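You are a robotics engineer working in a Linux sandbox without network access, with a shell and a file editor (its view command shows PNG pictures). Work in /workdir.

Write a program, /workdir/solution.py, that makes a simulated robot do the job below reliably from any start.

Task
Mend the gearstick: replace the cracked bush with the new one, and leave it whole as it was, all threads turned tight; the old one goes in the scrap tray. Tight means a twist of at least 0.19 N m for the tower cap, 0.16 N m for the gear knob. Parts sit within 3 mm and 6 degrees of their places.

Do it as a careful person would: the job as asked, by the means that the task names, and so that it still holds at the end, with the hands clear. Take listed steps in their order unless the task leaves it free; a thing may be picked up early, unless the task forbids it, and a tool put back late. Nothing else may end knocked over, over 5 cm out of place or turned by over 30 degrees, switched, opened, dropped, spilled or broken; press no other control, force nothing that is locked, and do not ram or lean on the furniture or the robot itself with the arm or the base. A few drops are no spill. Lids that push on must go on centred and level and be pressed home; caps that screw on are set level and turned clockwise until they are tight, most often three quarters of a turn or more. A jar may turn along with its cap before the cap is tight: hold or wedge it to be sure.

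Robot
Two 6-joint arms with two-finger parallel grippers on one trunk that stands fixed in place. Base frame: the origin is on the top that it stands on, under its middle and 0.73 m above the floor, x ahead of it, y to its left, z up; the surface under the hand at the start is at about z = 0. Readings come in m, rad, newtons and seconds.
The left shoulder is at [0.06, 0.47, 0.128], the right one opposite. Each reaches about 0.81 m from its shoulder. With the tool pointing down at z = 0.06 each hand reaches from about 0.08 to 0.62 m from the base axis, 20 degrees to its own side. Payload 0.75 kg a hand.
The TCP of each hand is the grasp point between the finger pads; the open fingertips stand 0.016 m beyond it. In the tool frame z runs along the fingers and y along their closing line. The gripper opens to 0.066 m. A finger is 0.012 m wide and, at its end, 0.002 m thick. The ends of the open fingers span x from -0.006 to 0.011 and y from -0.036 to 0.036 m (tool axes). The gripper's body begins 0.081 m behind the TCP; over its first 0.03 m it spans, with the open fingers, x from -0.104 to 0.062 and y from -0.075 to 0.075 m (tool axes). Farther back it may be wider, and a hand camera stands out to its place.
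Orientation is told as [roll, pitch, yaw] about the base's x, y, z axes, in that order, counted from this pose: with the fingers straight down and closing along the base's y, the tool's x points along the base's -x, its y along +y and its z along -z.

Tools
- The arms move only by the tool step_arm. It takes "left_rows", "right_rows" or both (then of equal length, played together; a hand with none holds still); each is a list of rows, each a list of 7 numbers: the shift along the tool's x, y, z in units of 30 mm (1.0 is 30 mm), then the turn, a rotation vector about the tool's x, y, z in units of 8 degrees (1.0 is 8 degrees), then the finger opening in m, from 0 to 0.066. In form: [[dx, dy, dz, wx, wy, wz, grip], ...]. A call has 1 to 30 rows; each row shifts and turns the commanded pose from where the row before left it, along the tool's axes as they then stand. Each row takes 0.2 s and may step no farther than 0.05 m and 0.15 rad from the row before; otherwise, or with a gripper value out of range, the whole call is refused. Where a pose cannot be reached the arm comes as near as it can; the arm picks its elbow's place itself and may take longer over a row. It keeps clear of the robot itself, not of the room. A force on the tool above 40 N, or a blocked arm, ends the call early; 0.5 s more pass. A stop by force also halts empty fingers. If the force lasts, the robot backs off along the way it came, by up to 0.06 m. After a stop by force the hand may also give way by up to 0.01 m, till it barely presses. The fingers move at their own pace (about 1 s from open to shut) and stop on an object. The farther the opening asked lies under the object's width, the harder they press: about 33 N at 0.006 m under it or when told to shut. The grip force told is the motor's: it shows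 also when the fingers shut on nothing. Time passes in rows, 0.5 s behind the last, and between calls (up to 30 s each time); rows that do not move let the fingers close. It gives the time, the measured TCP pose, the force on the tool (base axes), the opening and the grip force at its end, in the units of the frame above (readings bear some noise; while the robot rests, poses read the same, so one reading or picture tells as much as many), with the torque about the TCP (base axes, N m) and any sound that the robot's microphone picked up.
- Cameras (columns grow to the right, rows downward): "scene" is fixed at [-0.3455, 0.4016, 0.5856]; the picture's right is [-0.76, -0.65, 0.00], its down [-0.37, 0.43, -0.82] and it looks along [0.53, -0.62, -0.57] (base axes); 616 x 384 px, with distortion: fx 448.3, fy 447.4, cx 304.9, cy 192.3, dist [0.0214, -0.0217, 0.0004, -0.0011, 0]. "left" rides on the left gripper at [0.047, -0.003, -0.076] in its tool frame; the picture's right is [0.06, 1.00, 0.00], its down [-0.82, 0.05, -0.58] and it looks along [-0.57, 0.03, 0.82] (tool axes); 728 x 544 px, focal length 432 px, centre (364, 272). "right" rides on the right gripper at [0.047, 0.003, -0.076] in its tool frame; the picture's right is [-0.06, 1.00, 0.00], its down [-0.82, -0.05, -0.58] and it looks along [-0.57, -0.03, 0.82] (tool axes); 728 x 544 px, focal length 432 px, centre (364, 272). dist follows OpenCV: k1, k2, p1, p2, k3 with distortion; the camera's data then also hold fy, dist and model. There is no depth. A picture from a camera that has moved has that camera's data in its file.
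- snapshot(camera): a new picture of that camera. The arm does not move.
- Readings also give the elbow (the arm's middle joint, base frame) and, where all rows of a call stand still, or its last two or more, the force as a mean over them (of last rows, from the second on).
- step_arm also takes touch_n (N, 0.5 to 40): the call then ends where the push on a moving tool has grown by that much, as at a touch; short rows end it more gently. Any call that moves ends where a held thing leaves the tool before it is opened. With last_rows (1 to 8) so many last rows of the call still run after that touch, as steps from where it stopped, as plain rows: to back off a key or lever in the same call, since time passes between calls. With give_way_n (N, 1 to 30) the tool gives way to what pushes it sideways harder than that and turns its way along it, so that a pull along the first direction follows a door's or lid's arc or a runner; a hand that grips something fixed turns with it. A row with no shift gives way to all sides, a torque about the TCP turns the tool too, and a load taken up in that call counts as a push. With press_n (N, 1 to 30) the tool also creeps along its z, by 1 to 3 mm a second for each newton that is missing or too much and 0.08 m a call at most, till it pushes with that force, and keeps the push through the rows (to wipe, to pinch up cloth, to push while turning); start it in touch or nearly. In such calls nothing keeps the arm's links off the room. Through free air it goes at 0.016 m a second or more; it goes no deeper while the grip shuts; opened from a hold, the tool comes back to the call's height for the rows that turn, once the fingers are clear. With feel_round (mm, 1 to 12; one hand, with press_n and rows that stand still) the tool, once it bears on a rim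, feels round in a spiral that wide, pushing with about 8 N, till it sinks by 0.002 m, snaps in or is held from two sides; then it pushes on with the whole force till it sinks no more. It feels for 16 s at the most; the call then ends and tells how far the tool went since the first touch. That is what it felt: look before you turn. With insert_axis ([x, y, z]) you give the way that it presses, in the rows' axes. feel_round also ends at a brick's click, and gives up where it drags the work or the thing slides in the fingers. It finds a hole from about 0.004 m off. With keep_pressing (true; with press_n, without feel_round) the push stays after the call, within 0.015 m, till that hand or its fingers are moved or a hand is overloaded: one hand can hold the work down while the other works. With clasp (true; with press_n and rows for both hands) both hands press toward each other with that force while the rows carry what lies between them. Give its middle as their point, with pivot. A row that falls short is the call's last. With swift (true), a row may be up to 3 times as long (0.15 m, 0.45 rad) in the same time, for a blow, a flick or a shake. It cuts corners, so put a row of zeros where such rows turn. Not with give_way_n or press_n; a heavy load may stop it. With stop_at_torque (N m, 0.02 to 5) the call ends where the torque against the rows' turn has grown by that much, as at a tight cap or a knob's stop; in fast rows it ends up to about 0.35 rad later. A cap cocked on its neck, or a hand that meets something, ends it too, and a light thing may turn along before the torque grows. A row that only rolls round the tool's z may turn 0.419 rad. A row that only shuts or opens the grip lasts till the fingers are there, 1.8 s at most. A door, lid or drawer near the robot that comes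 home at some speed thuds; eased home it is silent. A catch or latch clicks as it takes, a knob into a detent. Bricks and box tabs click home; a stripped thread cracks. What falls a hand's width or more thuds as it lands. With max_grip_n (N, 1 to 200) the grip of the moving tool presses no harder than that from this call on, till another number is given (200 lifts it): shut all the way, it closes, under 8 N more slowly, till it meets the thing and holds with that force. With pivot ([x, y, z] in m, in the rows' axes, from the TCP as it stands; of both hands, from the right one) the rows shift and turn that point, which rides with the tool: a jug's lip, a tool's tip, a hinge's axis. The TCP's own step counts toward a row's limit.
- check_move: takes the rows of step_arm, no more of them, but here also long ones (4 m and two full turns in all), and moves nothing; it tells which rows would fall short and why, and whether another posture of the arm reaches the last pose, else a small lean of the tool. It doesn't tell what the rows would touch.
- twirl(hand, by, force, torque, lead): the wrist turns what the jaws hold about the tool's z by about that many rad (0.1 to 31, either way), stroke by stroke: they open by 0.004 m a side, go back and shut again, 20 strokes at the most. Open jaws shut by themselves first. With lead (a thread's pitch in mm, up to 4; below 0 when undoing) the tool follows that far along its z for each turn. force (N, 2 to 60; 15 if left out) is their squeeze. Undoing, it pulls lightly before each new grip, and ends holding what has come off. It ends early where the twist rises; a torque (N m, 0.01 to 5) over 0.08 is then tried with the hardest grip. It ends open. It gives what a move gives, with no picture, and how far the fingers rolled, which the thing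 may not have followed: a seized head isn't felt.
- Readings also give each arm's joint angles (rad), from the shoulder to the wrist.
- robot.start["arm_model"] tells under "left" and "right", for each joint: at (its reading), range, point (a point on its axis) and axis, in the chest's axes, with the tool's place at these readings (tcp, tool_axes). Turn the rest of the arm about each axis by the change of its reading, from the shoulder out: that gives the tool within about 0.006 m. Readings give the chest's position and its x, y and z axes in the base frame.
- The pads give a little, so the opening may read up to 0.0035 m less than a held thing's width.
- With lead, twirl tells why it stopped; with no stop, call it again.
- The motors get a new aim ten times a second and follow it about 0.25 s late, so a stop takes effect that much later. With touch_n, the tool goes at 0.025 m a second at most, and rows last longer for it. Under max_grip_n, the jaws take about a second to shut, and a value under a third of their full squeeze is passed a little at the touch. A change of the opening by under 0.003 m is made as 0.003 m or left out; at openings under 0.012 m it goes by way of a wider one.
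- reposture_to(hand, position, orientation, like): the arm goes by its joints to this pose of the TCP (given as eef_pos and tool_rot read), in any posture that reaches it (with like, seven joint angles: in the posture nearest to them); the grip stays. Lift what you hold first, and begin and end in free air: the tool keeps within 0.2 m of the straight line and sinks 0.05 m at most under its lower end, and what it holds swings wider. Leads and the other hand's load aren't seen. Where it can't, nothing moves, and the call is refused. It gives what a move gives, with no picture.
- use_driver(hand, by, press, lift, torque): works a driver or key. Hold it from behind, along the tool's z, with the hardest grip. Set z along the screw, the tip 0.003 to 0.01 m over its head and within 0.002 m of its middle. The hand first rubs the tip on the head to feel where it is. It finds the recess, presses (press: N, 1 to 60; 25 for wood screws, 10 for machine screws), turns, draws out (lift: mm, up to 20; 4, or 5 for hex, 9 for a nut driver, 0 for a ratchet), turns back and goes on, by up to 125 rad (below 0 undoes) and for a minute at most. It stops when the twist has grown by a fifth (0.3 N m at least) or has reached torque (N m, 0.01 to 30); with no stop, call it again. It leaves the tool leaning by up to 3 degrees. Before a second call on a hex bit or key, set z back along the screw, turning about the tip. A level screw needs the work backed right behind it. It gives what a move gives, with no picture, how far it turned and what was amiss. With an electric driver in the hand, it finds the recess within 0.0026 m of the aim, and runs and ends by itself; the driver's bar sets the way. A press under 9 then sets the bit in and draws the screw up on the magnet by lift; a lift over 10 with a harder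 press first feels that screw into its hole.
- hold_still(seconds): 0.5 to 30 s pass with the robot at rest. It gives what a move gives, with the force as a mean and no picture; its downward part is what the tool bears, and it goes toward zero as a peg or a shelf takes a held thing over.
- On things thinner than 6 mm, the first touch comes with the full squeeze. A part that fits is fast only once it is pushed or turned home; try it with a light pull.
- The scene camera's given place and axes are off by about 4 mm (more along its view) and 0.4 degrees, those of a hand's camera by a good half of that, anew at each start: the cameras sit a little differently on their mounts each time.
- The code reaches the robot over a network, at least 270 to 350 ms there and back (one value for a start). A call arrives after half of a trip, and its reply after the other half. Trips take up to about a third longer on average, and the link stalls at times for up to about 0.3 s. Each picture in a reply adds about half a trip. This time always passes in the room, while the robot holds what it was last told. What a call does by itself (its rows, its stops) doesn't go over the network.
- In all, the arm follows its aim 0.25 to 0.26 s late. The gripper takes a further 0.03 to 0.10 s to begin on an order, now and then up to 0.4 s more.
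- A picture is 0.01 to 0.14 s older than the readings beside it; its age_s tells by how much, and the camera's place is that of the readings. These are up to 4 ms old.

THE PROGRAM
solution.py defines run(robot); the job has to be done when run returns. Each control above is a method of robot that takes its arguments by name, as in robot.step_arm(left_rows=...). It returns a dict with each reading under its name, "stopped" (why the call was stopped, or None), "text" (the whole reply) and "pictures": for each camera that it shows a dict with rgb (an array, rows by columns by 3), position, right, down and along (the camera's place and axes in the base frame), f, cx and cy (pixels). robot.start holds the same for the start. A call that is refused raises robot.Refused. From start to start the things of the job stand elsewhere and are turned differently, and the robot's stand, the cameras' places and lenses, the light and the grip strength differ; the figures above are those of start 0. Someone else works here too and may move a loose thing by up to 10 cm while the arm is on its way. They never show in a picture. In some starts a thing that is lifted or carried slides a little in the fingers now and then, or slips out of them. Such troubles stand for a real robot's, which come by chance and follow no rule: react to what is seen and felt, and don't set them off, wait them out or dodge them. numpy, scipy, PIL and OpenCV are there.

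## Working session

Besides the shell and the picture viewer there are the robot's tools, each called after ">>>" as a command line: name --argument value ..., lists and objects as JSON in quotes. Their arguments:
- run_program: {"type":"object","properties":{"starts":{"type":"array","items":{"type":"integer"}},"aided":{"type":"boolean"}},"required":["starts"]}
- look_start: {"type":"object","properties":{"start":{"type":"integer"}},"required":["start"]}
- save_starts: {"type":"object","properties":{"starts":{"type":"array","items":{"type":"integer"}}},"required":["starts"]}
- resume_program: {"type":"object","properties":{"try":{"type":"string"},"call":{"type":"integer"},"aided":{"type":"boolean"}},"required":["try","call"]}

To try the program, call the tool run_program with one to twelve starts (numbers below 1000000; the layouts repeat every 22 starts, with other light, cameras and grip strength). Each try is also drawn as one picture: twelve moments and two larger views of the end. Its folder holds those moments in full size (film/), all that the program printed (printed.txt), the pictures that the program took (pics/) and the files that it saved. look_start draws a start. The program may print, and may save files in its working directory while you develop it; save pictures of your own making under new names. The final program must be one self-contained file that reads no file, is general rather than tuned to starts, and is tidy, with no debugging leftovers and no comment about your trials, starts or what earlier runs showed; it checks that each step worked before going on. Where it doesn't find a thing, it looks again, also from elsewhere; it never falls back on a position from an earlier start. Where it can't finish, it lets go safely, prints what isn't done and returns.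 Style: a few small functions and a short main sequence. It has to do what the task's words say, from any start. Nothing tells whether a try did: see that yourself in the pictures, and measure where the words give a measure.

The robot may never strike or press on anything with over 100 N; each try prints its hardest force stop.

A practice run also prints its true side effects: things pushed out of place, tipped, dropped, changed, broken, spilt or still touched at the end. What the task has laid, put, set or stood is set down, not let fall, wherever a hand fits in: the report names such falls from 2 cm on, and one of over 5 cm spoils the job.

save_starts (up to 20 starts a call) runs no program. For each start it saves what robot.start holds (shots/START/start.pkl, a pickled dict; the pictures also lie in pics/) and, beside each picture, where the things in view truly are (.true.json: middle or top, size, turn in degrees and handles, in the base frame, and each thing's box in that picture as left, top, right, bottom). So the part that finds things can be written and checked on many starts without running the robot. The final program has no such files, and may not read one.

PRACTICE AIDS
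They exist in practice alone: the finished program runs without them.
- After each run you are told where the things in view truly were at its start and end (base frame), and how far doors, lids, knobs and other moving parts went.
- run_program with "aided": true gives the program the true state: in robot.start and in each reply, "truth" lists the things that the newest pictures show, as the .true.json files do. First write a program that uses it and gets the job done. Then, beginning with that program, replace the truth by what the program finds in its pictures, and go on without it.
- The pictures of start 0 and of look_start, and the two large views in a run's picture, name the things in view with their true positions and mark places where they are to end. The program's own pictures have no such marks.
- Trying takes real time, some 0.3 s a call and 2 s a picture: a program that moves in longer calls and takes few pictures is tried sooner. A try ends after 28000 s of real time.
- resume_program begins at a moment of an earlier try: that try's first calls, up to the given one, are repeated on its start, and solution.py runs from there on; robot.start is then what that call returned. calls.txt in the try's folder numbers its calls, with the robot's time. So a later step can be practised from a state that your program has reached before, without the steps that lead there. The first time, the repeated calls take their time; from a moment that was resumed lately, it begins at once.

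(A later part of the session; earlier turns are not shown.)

View /workdir/pics/scenes0.png

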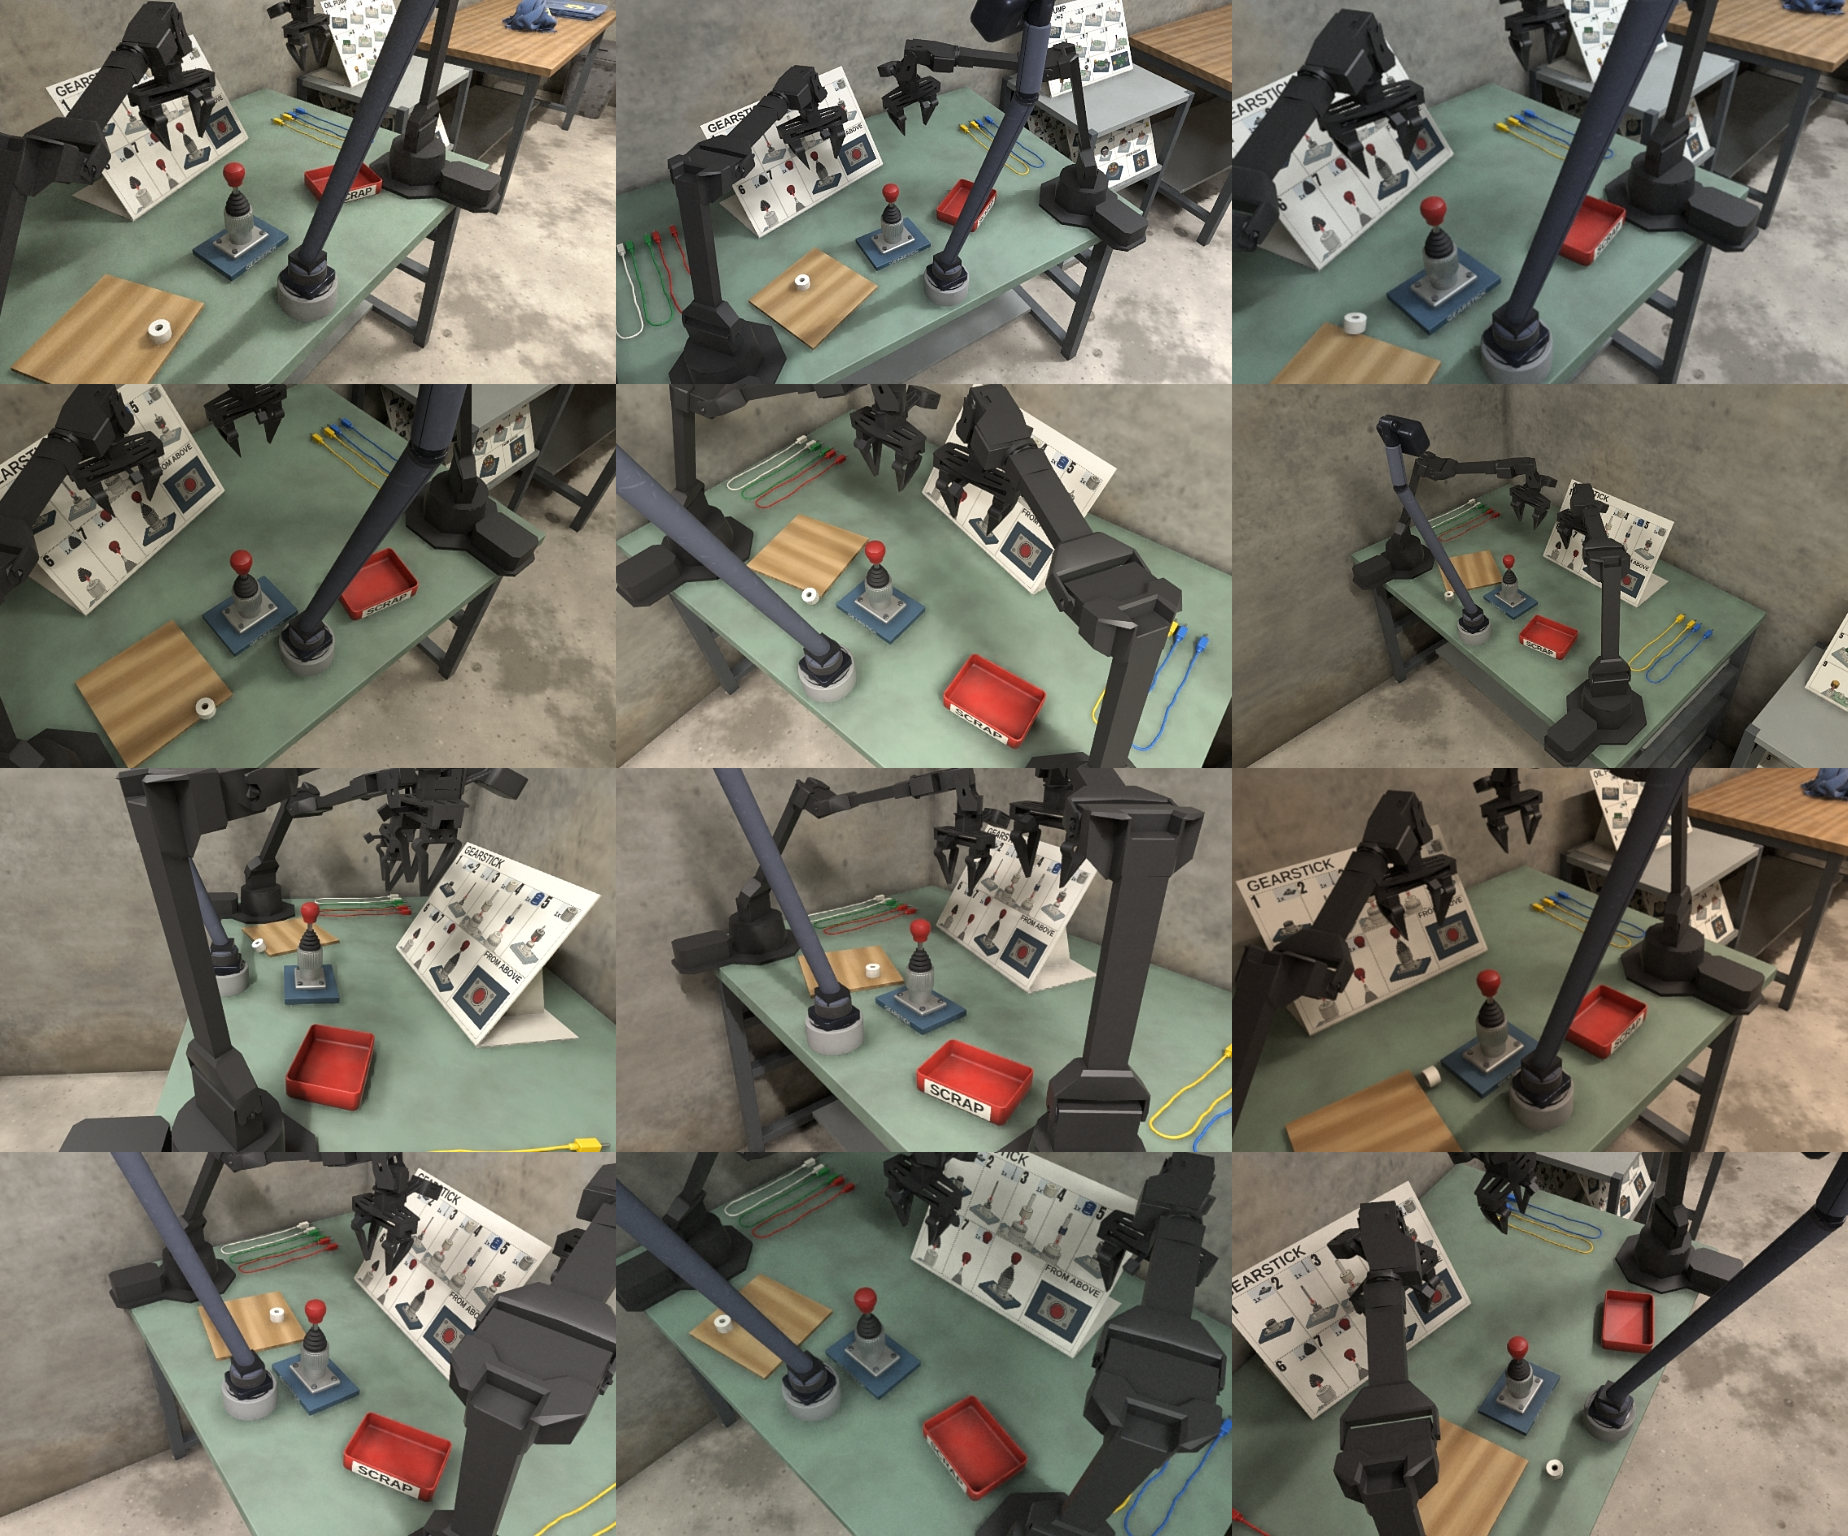

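View /workdir/pics/scenes1.png

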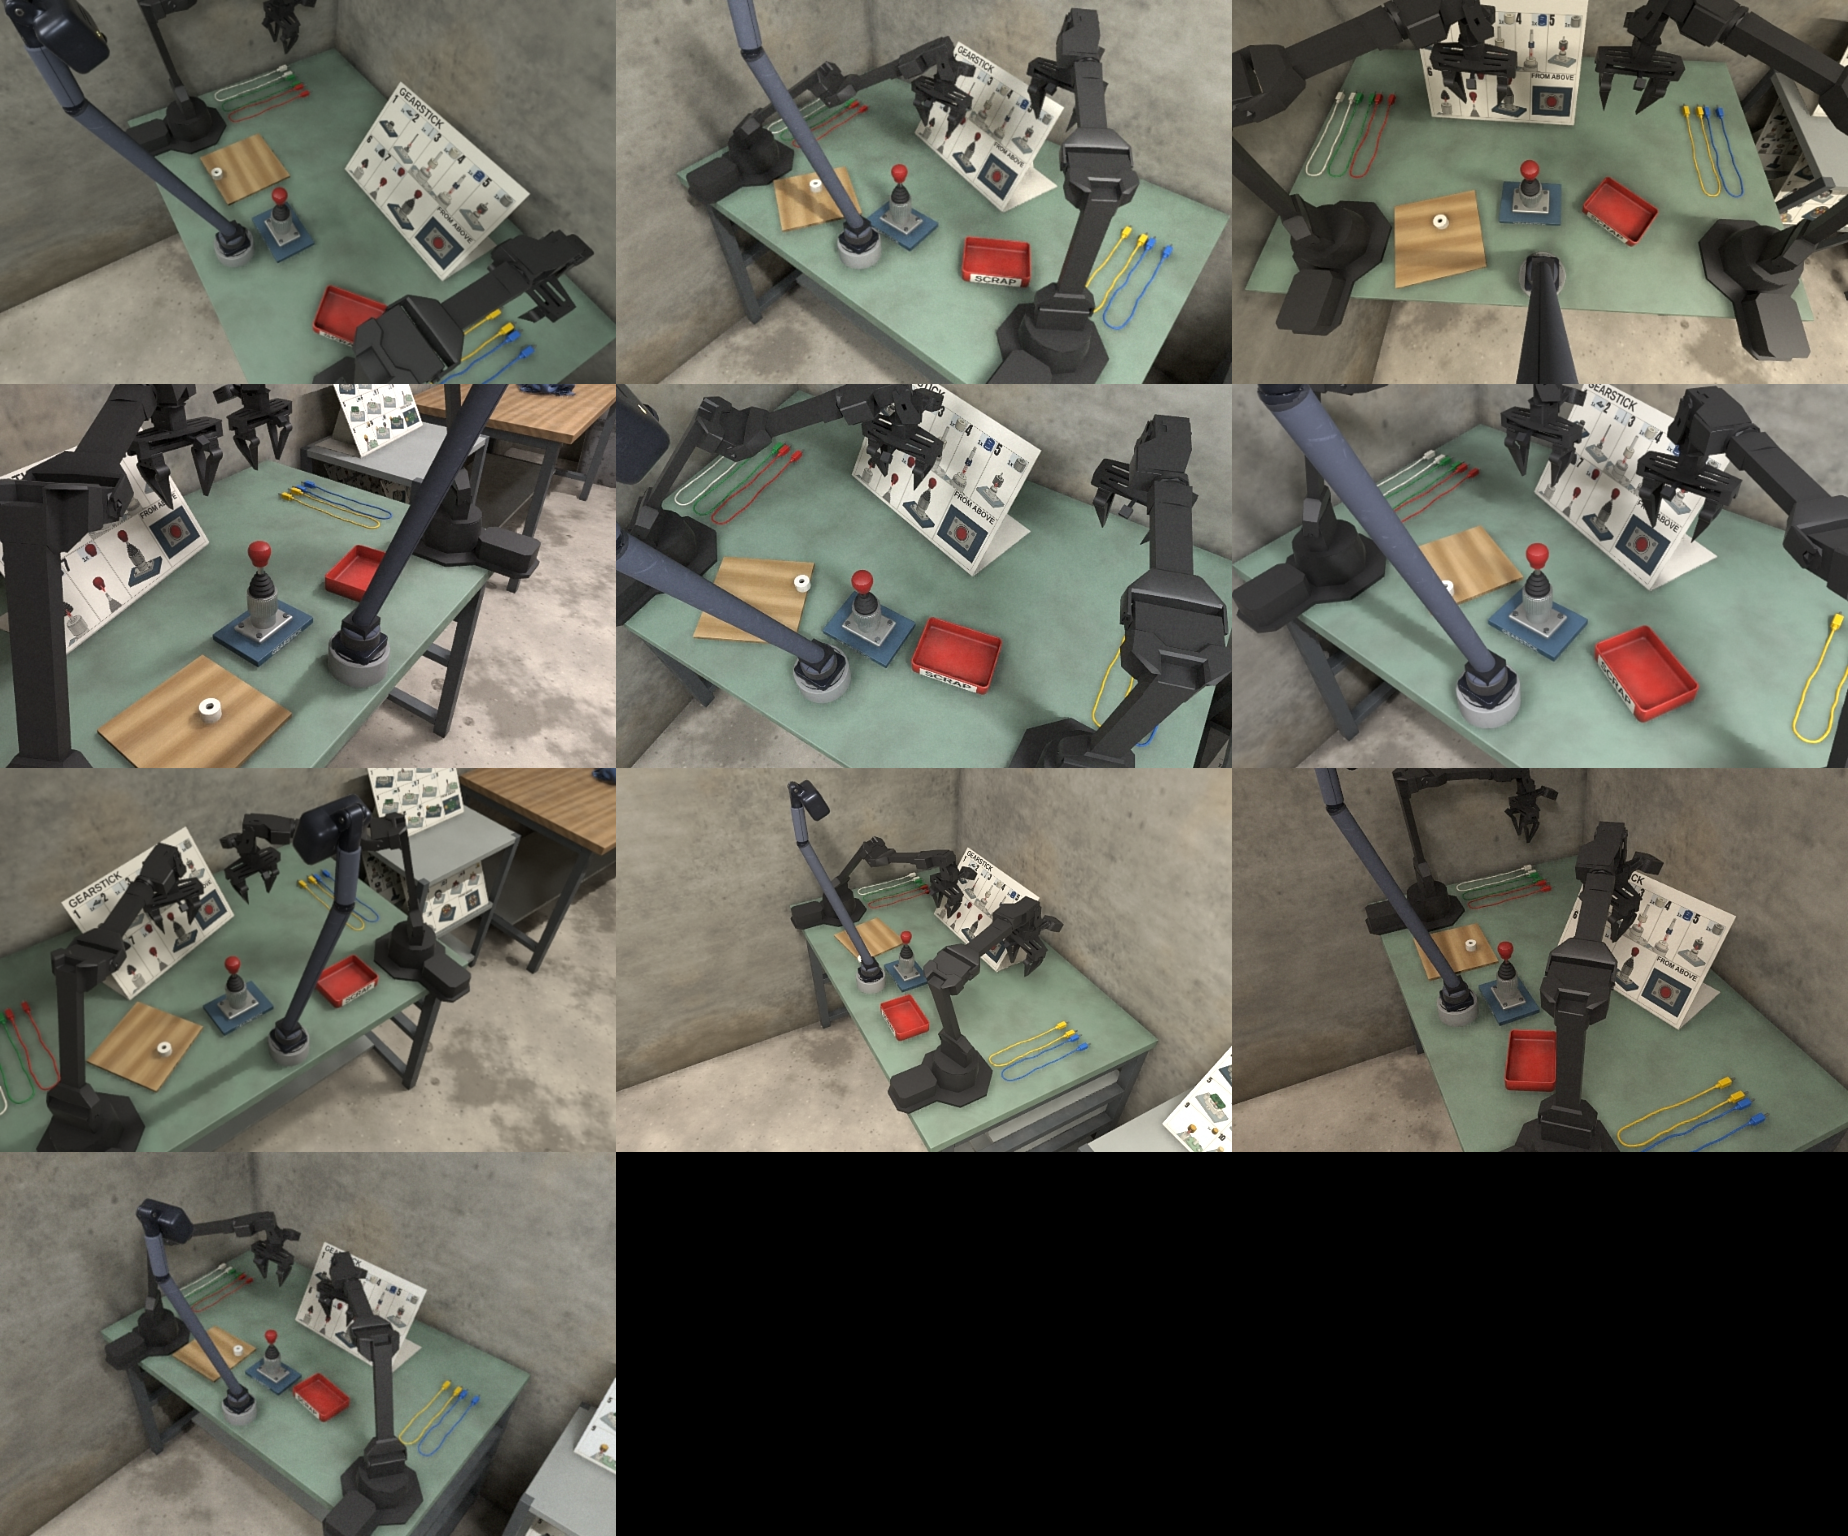

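```bash
cd /workdir; mkdir -p dev; cat > dev/base.py <<'E'
import numpy as np, cv2, pickle, time
from scipy.spatial.transform import Rotation as Rot
R0=np.diag([-1.,1,-1])
def rot_of(rpy): return Rot.from_euler('xyz',rpy).as_matrix()@R0
def rpy_of(R): return Rot.from_matrix(R@R0).as_euler('xyz')
def pose(s,h): return np.array(s[h+'_eef_pos'],float), rot_of(s[h+'_tool_rot'])
def rows_to(p0,Ra,p1,Rb,grip,step=0.03,turn=0.12,nmin=1):
    rv=Rot.from_matrix(Ra.T@Rb).as_rotvec()
    n=max(nmin,int(np.ceil(np.linalg.norm(p1-p0)/step)),int(np.ceil(np.linalg.norm(rv)/turn)))
    rows=[];R=Ra
    for i in range(n):
        d=R.T@(p1-p0)/n
        rows.append([*(d/0.03),*(np.degrees(rv/n)/8),grip])
        R=R@Rot.from_rotvec(rv/n).as_matrix()
    return [[float(v) for v in r] for r in rows]
E
cat dev/base.py > solution.py; cat >> solution.py <<'E'
def run(robot):
    s=robot.start
    print(dir(robot))
    p,R=pose(s,'left')
    def go(h,p1,rpy):
        nonlocal s
        p,R=pose(s,h)
        rows=rows_to(p,R,np.array(p1),rot_of(rpy),0.066)
        while rows:
            s=robot.step_arm(**{h+'_rows':rows[:30]}); rows=rows[30:]
        print('target',p1,rpy); print(s['text']); print(list(s.keys()), list(s['pictures'].keys()))
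    go('left',[0.30,0.0,0.28],[0,-0.3,0])
    go('left',[0.30,-0.1,0.28],[0,-0.3,0])
    go('left',[0.38,-0.1,0.27],[0,-0.3,0])
    go('left',[0.40,0.0,0.27],[0,-0.3,0])
    go('left',[0.38,-0.18,0.27],[0,-0.3,0])
    r=robot.snapshot(camera='left'); print(r['text'], list(r.keys()))
    go('left',[0.2,0.1,0.28],[0,0,-1.2])
    go('left',[0.18,0.05,0.22],[0,0,-1.57])
E
```

```text
(no output)
```

>>> run_program --starts '[0]'

```text
start 0: the program ran to its end; ended at 11 s after 8 calls; force stops 0; side effects: none; picture: runs/003_start0/film.png
truly, at the start (base frame, m): gearstick middle [0.18, -0.015, 0.031], turned -90.0 degrees; gear lever rod middle [0.18, -0.015, 0.093], turned -90.0 degrees; new bush middle [0.116, 0.21, 0.019], turned -60.0 degrees; lever gaiter middle [0.18, -0.015, 0.113], turned -90.0 degrees; tower cap middle [0.18, -0.015, 0.077], turned -90.0 degrees; gear knob middle [0.18, -0.015, 0.169], turned -90.0 degrees; yellow test lead middle [0.353, -0.48, 0.003]; blue test lead middle [0.353, -0.54, 0.003]; yellow plug middle [0.509, -0.46, 0.007], turned 90.0 degrees; yellow plug middle [0.509, -0.5, 0.007], turned 90.0 degrees; blue plug middle [0.509, -0.52, 0.007], turned 90.0 degrees; blue plug middle [0.509, -0.56, 0.007], turned 90.0 degrees; gearstick leaflet middle [0.549, -0.11, 0.133], turned -78.0 degrees; spare parts board middle [0.176, 0.254, 0.005], turned -69.0 degrees; scrap tray middle [0.156, -0.307, 0.018], turned -116.0 degrees
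truly, at the end (base frame, m): gearstick middle [0.18, -0.015, 0.031], turned -90.0 degrees; gear lever rod middle [0.18, -0.015, 0.093], turned -90.0 degrees; new bush middle [0.116, 0.21, 0.019], turned -60.0 degrees; lever gaiter middle [0.18, -0.015, 0.113], turned -90.0 degrees; tower cap middle [0.18, -0.015, 0.077], turned -90.0 degrees; gear knob middle [0.18, -0.015, 0.169], turned -90.0 degrees; yellow test lead middle [0.353, -0.48, 0.003]; blue test lead middle [0.353, -0.54, 0.003]; yellow plug middle [0.509, -0.46, 0.007], turned 90.0 degrees; yellow plug middle [0.509, -0.5, 0.007], turned 90.0 degrees; blue plug middle [0.509, -0.52, 0.007], turned 90.0 degrees; blue plug middle [0.509, -0.56, 0.007], turned 90.0 degrees; spare parts board middle [0.176, 0.254, 0.005], turned -69.0 degrees; scrap tray middle [0.156, -0.307, 0.018], turned -116.0 degrees; gearstick leaflet middle [0.549, -0.11, 0.133], turned -78.0 degrees
', 'chest axes', 'pictures'] []
taken ['stopped', 'text', 'taken', 'pictures']
target [0.2, 0.1, 0.28] [0, 0, -1.2]
clock: 9.2
left_eef_pos: [0.2054, 0.0984, 0.2763]
left_tool_rot: [0.002, -0.002, -1.192]
left_ft_force: [4.7, -11.3, 5.4]
left_moment: [-0.06, -0.12, 0.1]
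left_width: 0.066
left_finger_force: 0.1
left_joint angles: [1.199, 0.154, 0.0, 1.213, -0.002, 1.773, 0.005]
left_elbow: [0.0982, 0.3723, 0.4152]
right_eef_pos: [0.3946, -0.4684, 0.2102]
right_tool_rot: [0.002, 0.019, 0.0]
right_ft_force: [-0.7, 0.7, 0.5]
right_moment: [-0.03, -0.02, -0.03]
right_width: 0.066
right_finger_force: 0.1
right_joint angles: [0.003, -0.068, 0.0, 1.71, 0.002, 1.518, 0.003]
right_elbow: [0.0989, -0.4699, 0.4311]
left joints allow a turn about the tool's z of: [2.967, -2.967]
chest position: [-0.0001, -0.0002, 0.1281]
chest axes: [[1.0, 0.0, 0.0], [0.0, 1.0, 0.0], [0.0, 0.0, 1.0]]
['stopped', 'text', 'clock', 'left_eef_pos', 'left_tool_rot', 'left_ft_force', 'left_moment', 'left_width', 'left_finger_force', 'left_joint angles', 'left_elbow', 'right_eef_pos', 'right_tool_rot', 'right_ft_force', 'right_moment', 'right_width', 'right_finger_force', 'right_joint angles', 'right_elbow', "left joints allow a turn about the tool's z of", 'chest position', 'chest axes', 'pictures'] []
target [0.18, 0.05, 0.22] [0, 0, -1.57]
clock: 10.9
left_eef_pos: [0.1769, 0.0527, 0.2283]
left_tool_rot: [0.005, -0.016, -1.571]
left_ft_force: [0.3, -2.0, 4.3]
left_moment: [0.08, 0.07, 0.09]
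left_width: 0.066
left_finger_force: 0.1
left_joint angles: [1.299, 0.246, 0.0, 1.246, -0.002, 1.634, -0.272]
left_elbow: [0.095, 0.3441, 0.4041]
right_eef_pos: [0.3946, -0.4685, 0.2102]
right_tool_rot: [0.002, 0.019, 0.0]
right_ft_force: [-0.3, 0.1, -0.3]
right_moment: [-0.04, -0.05, -0.08]
right_width: 0.066
right_finger_force: 0.1
right_joint angles: [0.003, -0.068, 0.0, 1.71, 0.002, 1.518, 0.003]
right_elbow: [0.0989, -0.4699, 0.4311]
left joints allow a turn about the tool's z of: [2.618, -3.316]
chest position: [-0.0001, -0.0002, 0.1281]
chest axes: [[1.0, 0.0, 0.0], [0.0, 1.0, 0.0], [0.0, 0.0, 1.0]]
['stopped', 'text', 'clock', 'left_eef_pos', 'left_tool_rot', 'left_ft_force', 'left_moment', 'left_width', 'left_finger_force', 'left_joint angles', 'left_elbow', 'right_eef_pos', 'right_tool_rot', 'right_ft_force', 'right_moment', 'right_width', 'right_finger_force', 'right_joint angles', 'right_elbow', "left joints allow a turn about the tool's z of", 'chest position', 'chest axes', 'pictures'] []
```

```bash
cd /workdir; ls -R runs/003_start0; cat runs/003_start0/calls.txt; head -c 3500 runs/003_start0/printed.txt
```

```text
runs/003_start0:
calls.txt
film
film.png
pics
printed.txt
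solution.py

runs/003_start0/film:
00_0s.png
01_0s.png
02_6s.png
03_6s.png
04_6s.png
05_6s.png
06_11s.png
07_11s.png
08_11s.png
09_11s.png
10_11s.png
11_11s.png

runs/003_start0/pics:
000_left.json
000_left.png
000_right.json
000_right.png
000_scene.json
000_scene.png
007_left.json
007_left.png
1 1.4 s step_arm
2 2.5 s step_arm
3 3.6 s step_arm
4 4.6 s step_arm
5 5.7 s step_arm
6 6.0 s snapshot
7 9.2 s step_arm
8 10.9 s step_arm
['Refused', '__class__', '__delattr__', '__dict__', '__dir__', '__doc__', '__eq__', '__firstlineno__', '__format__', '__ge__', '__getattr__', '__getattribute__', '__getstate__', '__gt__', '__hash__', '__init__', '__init_subclass__', '__le__', '__lt__', '__module__', '__ne__', '__new__', '__reduce__', '__reduce_ex__', '__repr__', '__setattr__', '__sizeof__', '__static_attributes__', '__str__', '__subclasshook__', '__weakref__', '_answer', '_n', 'start']
target [0.3, 0.0, 0.28] [0, -0.3, 0]
clock: 1.4
left_eef_pos: [0.2967, 0.0025, 0.2667]
left_tool_rot: [0.007, -0.244, 0.007]
left_ft_force: [-2.5, 6.5, -4.8]
left_moment: [-0.1, 0.03, 0.05]
left_width: 0.066
left_finger_force: 0.1
left_joint angles: [1.189, 0.74, 0.0, 0.302, -0.253, 2.002, 1.079]
left_elbow: [0.1521, 0.2407, 0.309]
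left hand out of reach, approached as far as the arm can: row 3 (row 3: the arm is stretched; short by 0.012 m and 0.052 rad)
right_eef_pos: [0.3946, -0.4683, 0.2102]
right_tool_rot: [0.002, 0.019, 0.0]
right_ft_force: [-0.1, 0.6, 0.2]
right_moment: [-0.02, -0.04, -0.06]
right_width: 0.066
right_finger_force: 0.0
right_joint angles: [0.005, -0.068, 0.0, 1.71, 0.002, 1.518, 0.003]
right_elbow: [0.0989, -0.4699, 0.4311]
left joints allow a turn about the tool's z of: [4.014, -1.92]
chest position: [-0.0001, -0.0002, 0.1281]
chest axes: [[1.0, 0.0, 0.0], [0.0, 1.0, 0.0], [0.0, 0.0, 1.0]]
['stopped', 'text', 'clock', 'left_eef_pos', 'left_tool_rot', 'left_ft_force', 'left_moment', 'left_width', 'left_finger_force', 'left_joint angles', 'left_elbow', 'left hand out of reach, approached as far as the arm can', 'right_eef_pos', 'right_tool_rot', 'right_ft_force', 'right_moment', 'right_width', 'right_finger_force', 'right_joint angles', 'right_elbow', "left joints allow a turn about the tool's z of", 'chest position', 'chest axes', 'pictures'] []
target [0.3, -0.1, 0.28] [0, -0.3, 0]
clock: 2.5
left_eef_pos: [0.2965, 0.0027, 0.2676]
left_tool_rot: [0.003, -0.246, 0.007]
left_ft_force: [-2.8, 7.5, -4.4]
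left_moment: [-0.12, 0.01, 0.06]
left_width: 0.066
left_finger_force: 0.1
left_joint angles: [1.189, 0.742, 0.0, 0.298, -0.253, 2.002, 1.079]
left_elbow: [0.1521, 0.2407, 0.309]
left hand out of reach, approached as far as the arm can: row 1 (row 1: the arm is stretched; short by 0.024 m and 0.017 rad)
right_eef_pos: [0.3946, -0.4683, 0.2102]
right_tool_rot: [0.002, 0.019, 0.0]
right_ft_force: [0.4, 1.6, -0.4]
right_moment: [-0.06, -0.02, -0.12]
right_width: 0.066
right_finger_force: 0.0
right_joint angles: [0.005, -0.068, 0.0, 1.71, 0.002, 1.518, 0.003]
right_elbow: [0.0989, -0.4699, 0.4311]
left joints allow a turn about the tool's z of: [4.014, -1.92]
chest position: [-0.0001, -0.0002, 0.1281]
chest axes: [[1.0, 0.0, 0.0], [0.0, 1.0, 0.0], [0.0, 0.0, 1.0]]
['stopped', 'text', 'clock', 'left_eef_pos', 'left_tool_rot', 'left_ft_force', 'left_moment', 'left_width', 'left_finger_force', 'left_joint angles', 'left_elbow', 'left hand out of reach, approached as far as the arm can', 'right_eef_pos', 'right_tool_rot', 'right_ft_force', 'right_moment', 'right_width', 'right_finger_force', 'right_joint angles', 'right_elbow', "left joints allow a turn about the tool's z of", 'chest position', 'chest axes', 'pictures'] []
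target [0.38, -0.1, 0.27] [0, -0.3, 0]
clock: 3.6
left_eef_pos: [0.2969, 0.002, 0.2696]
left_tool_rot: [-0.002, -0.25, 0.009]
left_ft_force: [-2.0, 6.4, -3.0]
left_moment: [-0.1, 0.04, 0.09]
left_width: 0.066
left_finger_force: 0.1
left_joint angles: [1.189, 0
```

View /workdir/runs/003_start0/film.png

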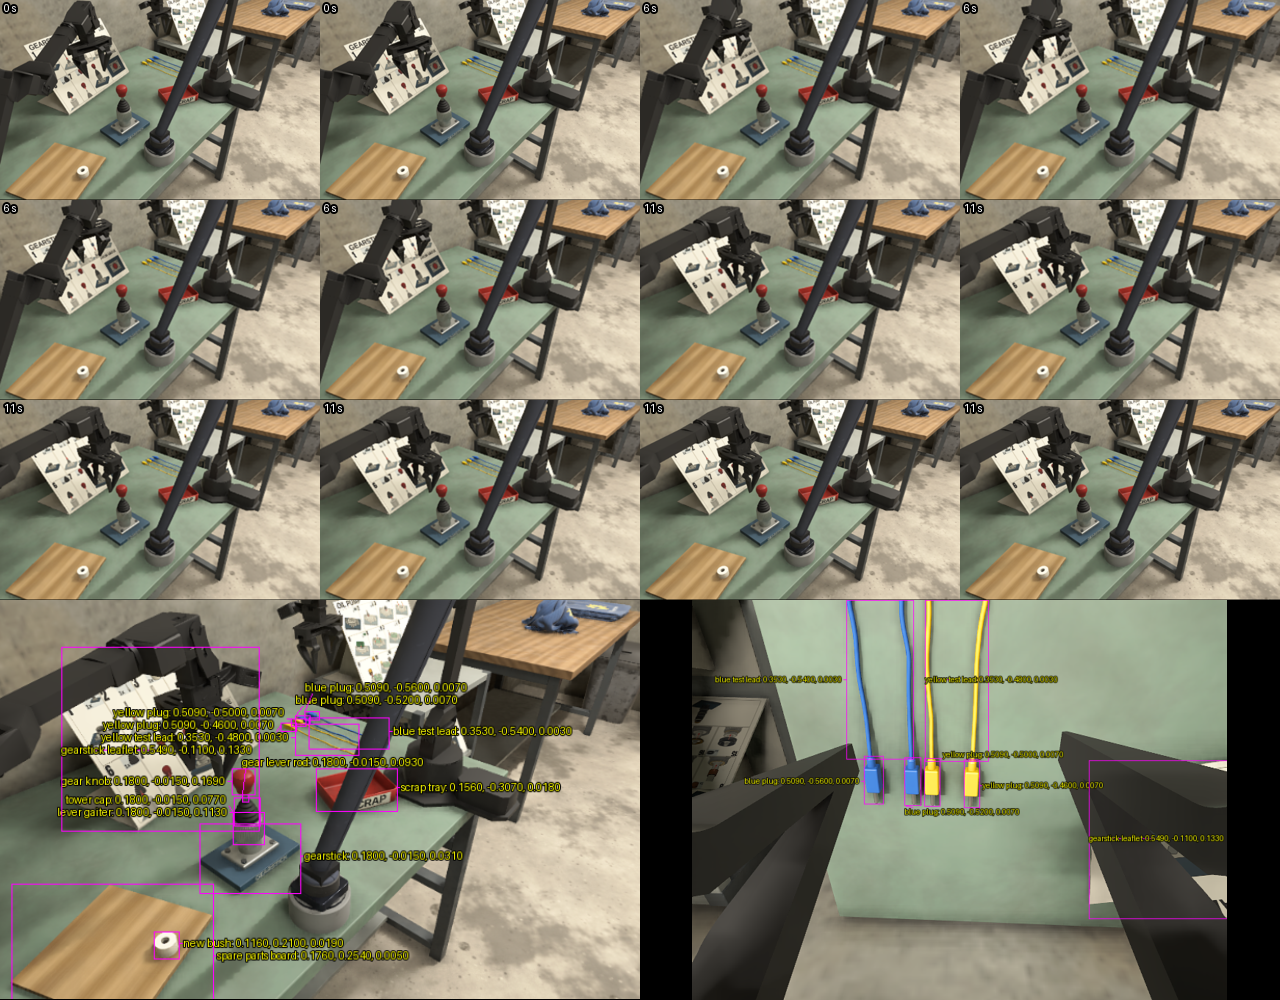

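```bash
cd /workdir; cat dev/base.py > solution.py; cat >> solution.py <<'E'
def run(robot):
    s=robot.start
    def go(h,p1,rpy):
        nonlocal s
        p,R=pose(s,h)
        rows=rows_to(p,R,np.array(p1),rot_of(rpy),0.066)
        while rows:
            s=robot.step_arm(**{h+'_rows':rows[:30]}); rows=rows[30:]
        print('target',p1,rpy, s[h+'_eef_pos'],s[h+'_tool_rot'],[k for k in s if 'reach' in k])
        robot.snapshot(camera=h)
    go('left',[0.40,0.22,0.26],[0,-0.3,0])
    go('left',[0.42,0.13,0.24],[0,-0.3,0])
    go('left',[0.44,0.22,0.30],[0,-0.5,0])
    go('left',[0.44,0.13,0.28],[0,-0.6,0])
    go('left',[0.44,0.05,0.26],[0,-0.7,0])
    go('left',[0.25,0.2,0.26],[0,0,-1.0])
    go('left',[0.18,0.12,0.20],[0,0,-1.57])
    go('left',[0.18,0.11,0.14],[0,0,-1.57])
E
```

```text
(no output)
```

>>> run_program --starts '[14]'

```text
start 14: the program ran to its end; ended at 18 s after 16 calls; force stops 0; side effects: none; picture: runs/004_start14/film.png
truly, at the start (base frame, m): gearstick middle [0.18, 0.035, 0.031], turned -90.0 degrees; new bush middle [0.115, 0.246, 0.019], turned 53.0 degrees; lever gaiter middle [0.18, 0.035, 0.113], turned -90.0 degrees; tower cap middle [0.18, 0.035, 0.077], turned -90.0 degrees; gear knob middle [0.18, 0.035, 0.169], turned -90.0 degrees; scrap tray top [0.167, -0.182, 0.004], turned 53.0 degrees; gearstick leaflet middle [0.538, 0.133, 0.133], turned -91.0 degrees; scrap tray middle [0.167, -0.182, 0.018], turned -127.0 degrees; spare parts board middle [0.086, 0.25, 0.005], turned -74.0 degrees; yellow test lead middle [0.353, -0.43, 0.003]; yellow plug middle [0.509, -0.41, 0.007], turned 90.0 degrees; blue test lead middle [0.353, -0.49, 0.003]; red test lead middle [0.353, 0.5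, 0.003]; yellow plug middle [0.509, -0.45, 0.007], turned 90.0 degrees; blue plug middle [0.509, -0.47, 0.007], turned 90.0 degrees; red plug middle [0.509, 0.48, 0.007], turned 90.0 degrees
truly, at the end (base frame, m): gearstick middle [0.18, 0.035, 0.031], turned -90.0 degrees; gear lever rod middle [0.18, 0.035, 0.093], turned -90.0 degrees; new bush middle [0.115, 0.246, 0.019], turned 53.0 degrees; lever gaiter middle [0.18, 0.035, 0.113], turned -90.0 degrees; tower cap middle [0.18, 0.035, 0.077], turned -90.0 degrees; gear knob middle [0.18, 0.035, 0.169], turned -90.0 degrees; scrap tray top [0.167, -0.182, 0.004], turned 53.0 degrees; spare parts board middle [0.086, 0.25, 0.005], turned -74.0 degrees; scrap tray middle [0.167, -0.182, 0.018], turned -127.0 degrees; gearstick leaflet middle [0.538, 0.133, 0.133], turned -91.0 degrees; yellow test lead middle [0.353, -0.43, 0.003]; yellow plug middle [0.509, -0.41, 0.007], turned 90.0 degrees; blue test lead middle [0.353, -0.49, 0.003]; yellow plug middle [0.509, -0.45, 0.007], turned 90.0 degrees; blue plug middle [0.509, -0.47, 0.007], turned 90.0 degrees; red test lead middle [0.353, 0.5, 0.003]
target [0.4, 0.22, 0.26] [0, -0.3, 0] [0.4008, 0.2175, 0.2562] [-0.004, -0.286, 0.005] []
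target [0.42, 0.13, 0.24] [0, -0.3, 0] [0.4172, 0.1346, 0.2439] [0.002, -0.306, -0.007] []
target [0.44, 0.22, 0.3] [0, -0.5, 0] [0.4418, 0.2139, 0.2964] [0.0, -0.496, 0.0] []
target [0.44, 0.13, 0.28] [0, -0.6, 0] [0.4375, 0.1355, 0.283] [0.007, -0.599, -0.009] []
target [0.44, 0.05, 0.26] [0, -0.7, 0] [0.4405, 0.0501, 0.2614] [0.0, -0.705, 0.002] []
target [0.25, 0.2, 0.26] [0, 0, -1.0] [0.2534, 0.1943, 0.2551] [0.013, -0.018, -0.991] []
target [0.18, 0.12, 0.2] [0, 0, -1.57] [0.1784, 0.1243, 0.207] [0.002, -0.007, -1.566] []
target [0.18, 0.11, 0.14] [0, 0, -1.57] [0.1794, 0.109, 0.1401] [-0.003, 0.002, -1.578] []
```

```bash
cd /workdir; cat > dev/mont.py <<'E'
import sys
from PIL import Image, ImageDraw
def mont(files,out,cols=2,rot=False,scale=1.0,crop=None):
    ims=[Image.open(f).convert('RGB') for f in files]
    if crop: ims=[i.crop(crop) for i in ims]
    if rot: ims=[i.rotate(180) for i in ims]
    ims=[i.resize((int(i.width*scale),int(i.height*scale)),Image.LANCZOS) for i in ims]
    w=max(i.width for i in ims);h=max(i.height for i in ims)
    W=Image.new('RGB',(w*cols,h*((len(ims)+cols-1)//cols)))
    for k,(i,f) in enumerate(zip(ims,files)):
        ImageDraw.Draw(i).text((3,3),'/'.join(f.split('/')[-3::2]),fill=(255,255,0))
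        W.paste(i,((k%cols)*w,(k//cols)*h))
    W.save(out)
if __name__=='__main__':
    import argparse
    a=argparse.ArgumentParser();a.add_argument('files',nargs='+');a.add_argument('-o',default='/workdir/pics/m.png');a.add_argument('-c',type=int,default=2);a.add_argument('-r',action='store_true');a.add_argument('-s',type=float,default=1);a.add_argument('--crop',type=lambda s:tuple(map(int,s.split(','))))
    a=a.parse_args();mont(a.files,a.o,a.c,a.r,a.s,a.crop)
E
ls runs/004_start14/pics; python3 dev/mont.py -r runs/004_start14/pics/0{03,05,07,09,11,13}_left.png
```

```text
000_left.json
000_left.png
000_right.json
000_right.png
000_scene.json
000_scene.png
002_left.json
002_left.png
004_left.json
004_left.png
007_left.json
007_left.png
009_left.json
009_left.png
011_left.json
011_left.png
014_left.json
014_left.png
016_left.json
016_left.png
018_left.json
018_left.pngTraceback (most recent call last):
  File "/workdir/dev/mont.py", line 17, in <module>
    a=a.parse_args();mont(a.files,a.o,a.c,a.r,a.s,a.crop)
                     ~~~~^^^^^^^^^^^^^^^^^^^^^^^^^^^^^^^^
  File "/workdir/dev/mont.py", line 4, in mont
    ims=[Image.open(f).convert('RGB') for f in files]
         ~~~~~~~~~~^^^
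    fp = builtins.open(filename, "rb")
FileNotFoundError: [Errno 2] No such file or directory: 'runs/004_start14/pics/003_left.png'
```

View /workdir/pics/m.png

```text
The path /workdir/pics/m.png does not exist. Please provide a valid path.
```

```bash
cd /workdir; python3 dev/mont.py -r runs/004_start14/pics/0{02,04,07,09,11,16}_left.png
```

```text
(no output)
```

View /workdir/pics/m.png

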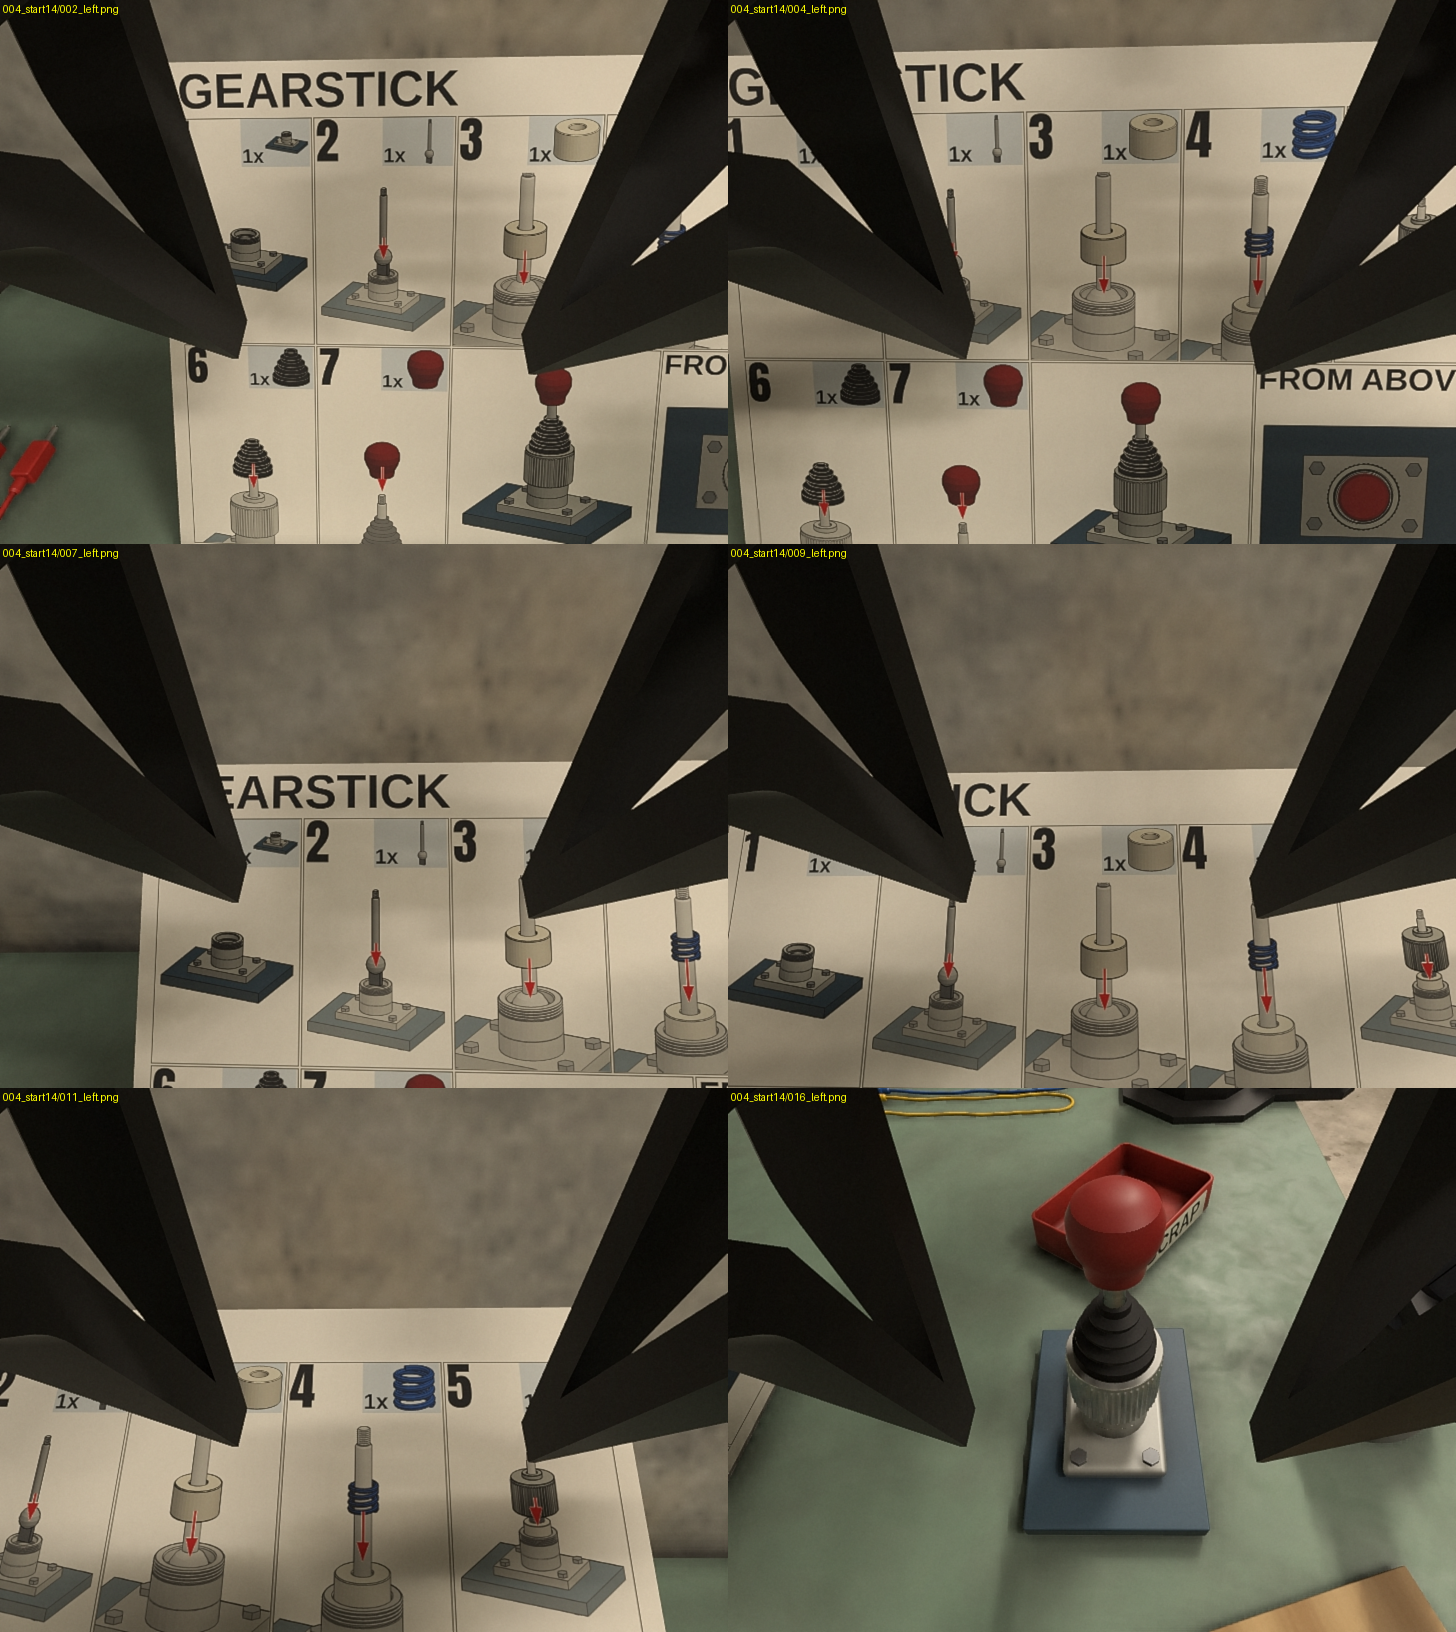

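```bash
cd /workdir; cat dev/base.py > solution.py; cat >> solution.py <<'E'
import json
def run(robot):
    s=robot.start
    T={t['name']:t for t in s['truth']}
    print(s['truth'][0])
    b=np.array(T['new bush']['centre']); g=np.array(T['gearstick']['centre'])
    log=[]
    def go(h,p1,rpy,grip=0.066):
        nonlocal s
        p,R=pose(s,h)
        rows=rows_to(p,R,np.array(p1),rot_of(rpy),grip)
        while rows:
            s=robot.step_arm(**{h+'_rows':rows[:30]}); rows=rows[30:]
        print('target',np.round(p1,3),rpy, s[h+'_eef_pos'],s[h+'_tool_rot'],[k for k in s if 'reach' in k])
        r=robot.snapshot(camera=h); log.append((s,r))
    go('left',[0.28,0.2,0.24],[0,0,-1.0])
    go('left',[g[0],g[1]+0.1,0.22],[0,0,-1.57])
    go('left',[g[0],g[1]+0.05,0.22],[0,0,-1.57])
    go('left',[g[0],g[1],0.225],[0,0,-1.57])
    go('left',[g[0],g[1],0.225],[0,0,-1.0])
    go('left',[g[0],g[1],0.225],[0,0,-0.5])
    go('left',[g[0],g[1],0.225],[0,0,-2.2])
    go('left',[g[0],g[1],0.225],[0,0,-1.57])
    go('left',[g[0],g[1],0.2],[0,0,-1.57])
    go('left',[g[0],g[1],0.17],[0,0,-1.57])
    go('left',[g[0],g[1],0.23],[0,0,-1.57])
    go('left',[b[0],b[1]+0.06,0.23],[0,0,-1.57])
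    go('left',[b[0],b[1]+0.06,0.10],[0,0,-1.57])
    go('left',[b[0],b[1]+0.03,0.06],[0,0,-1.57])
    go('left',[b[0],b[1]+0.10,0.10],[0,0,-1.57])
    go('left',[b[0]+0.07,b[1]+0.04,0.10],[0,0,-2.6])
    go('left',[b[0]+0.05,b[1]+0.03,0.07],[0,0,-2.6],0.04)
    go('left',[b[0]+0.05,b[1]+0.03,0.07],[0,0,-2.6],0.02)
    go('left',[b[0]+0.05,b[1]+0.03,0.07],[0,0,-2.6],0.0)
    go('left',[b[0]+0.05,b[1]+0.03,0.12],[0,0,-1.57],0.066)
    go('left',[b[0]-0.05,b[1]+0.06,0.12],[0,0,-0.8],0.066)
    pickle.dump(log,open('log.pkl','wb'))
E
```

```text
(no output)
```

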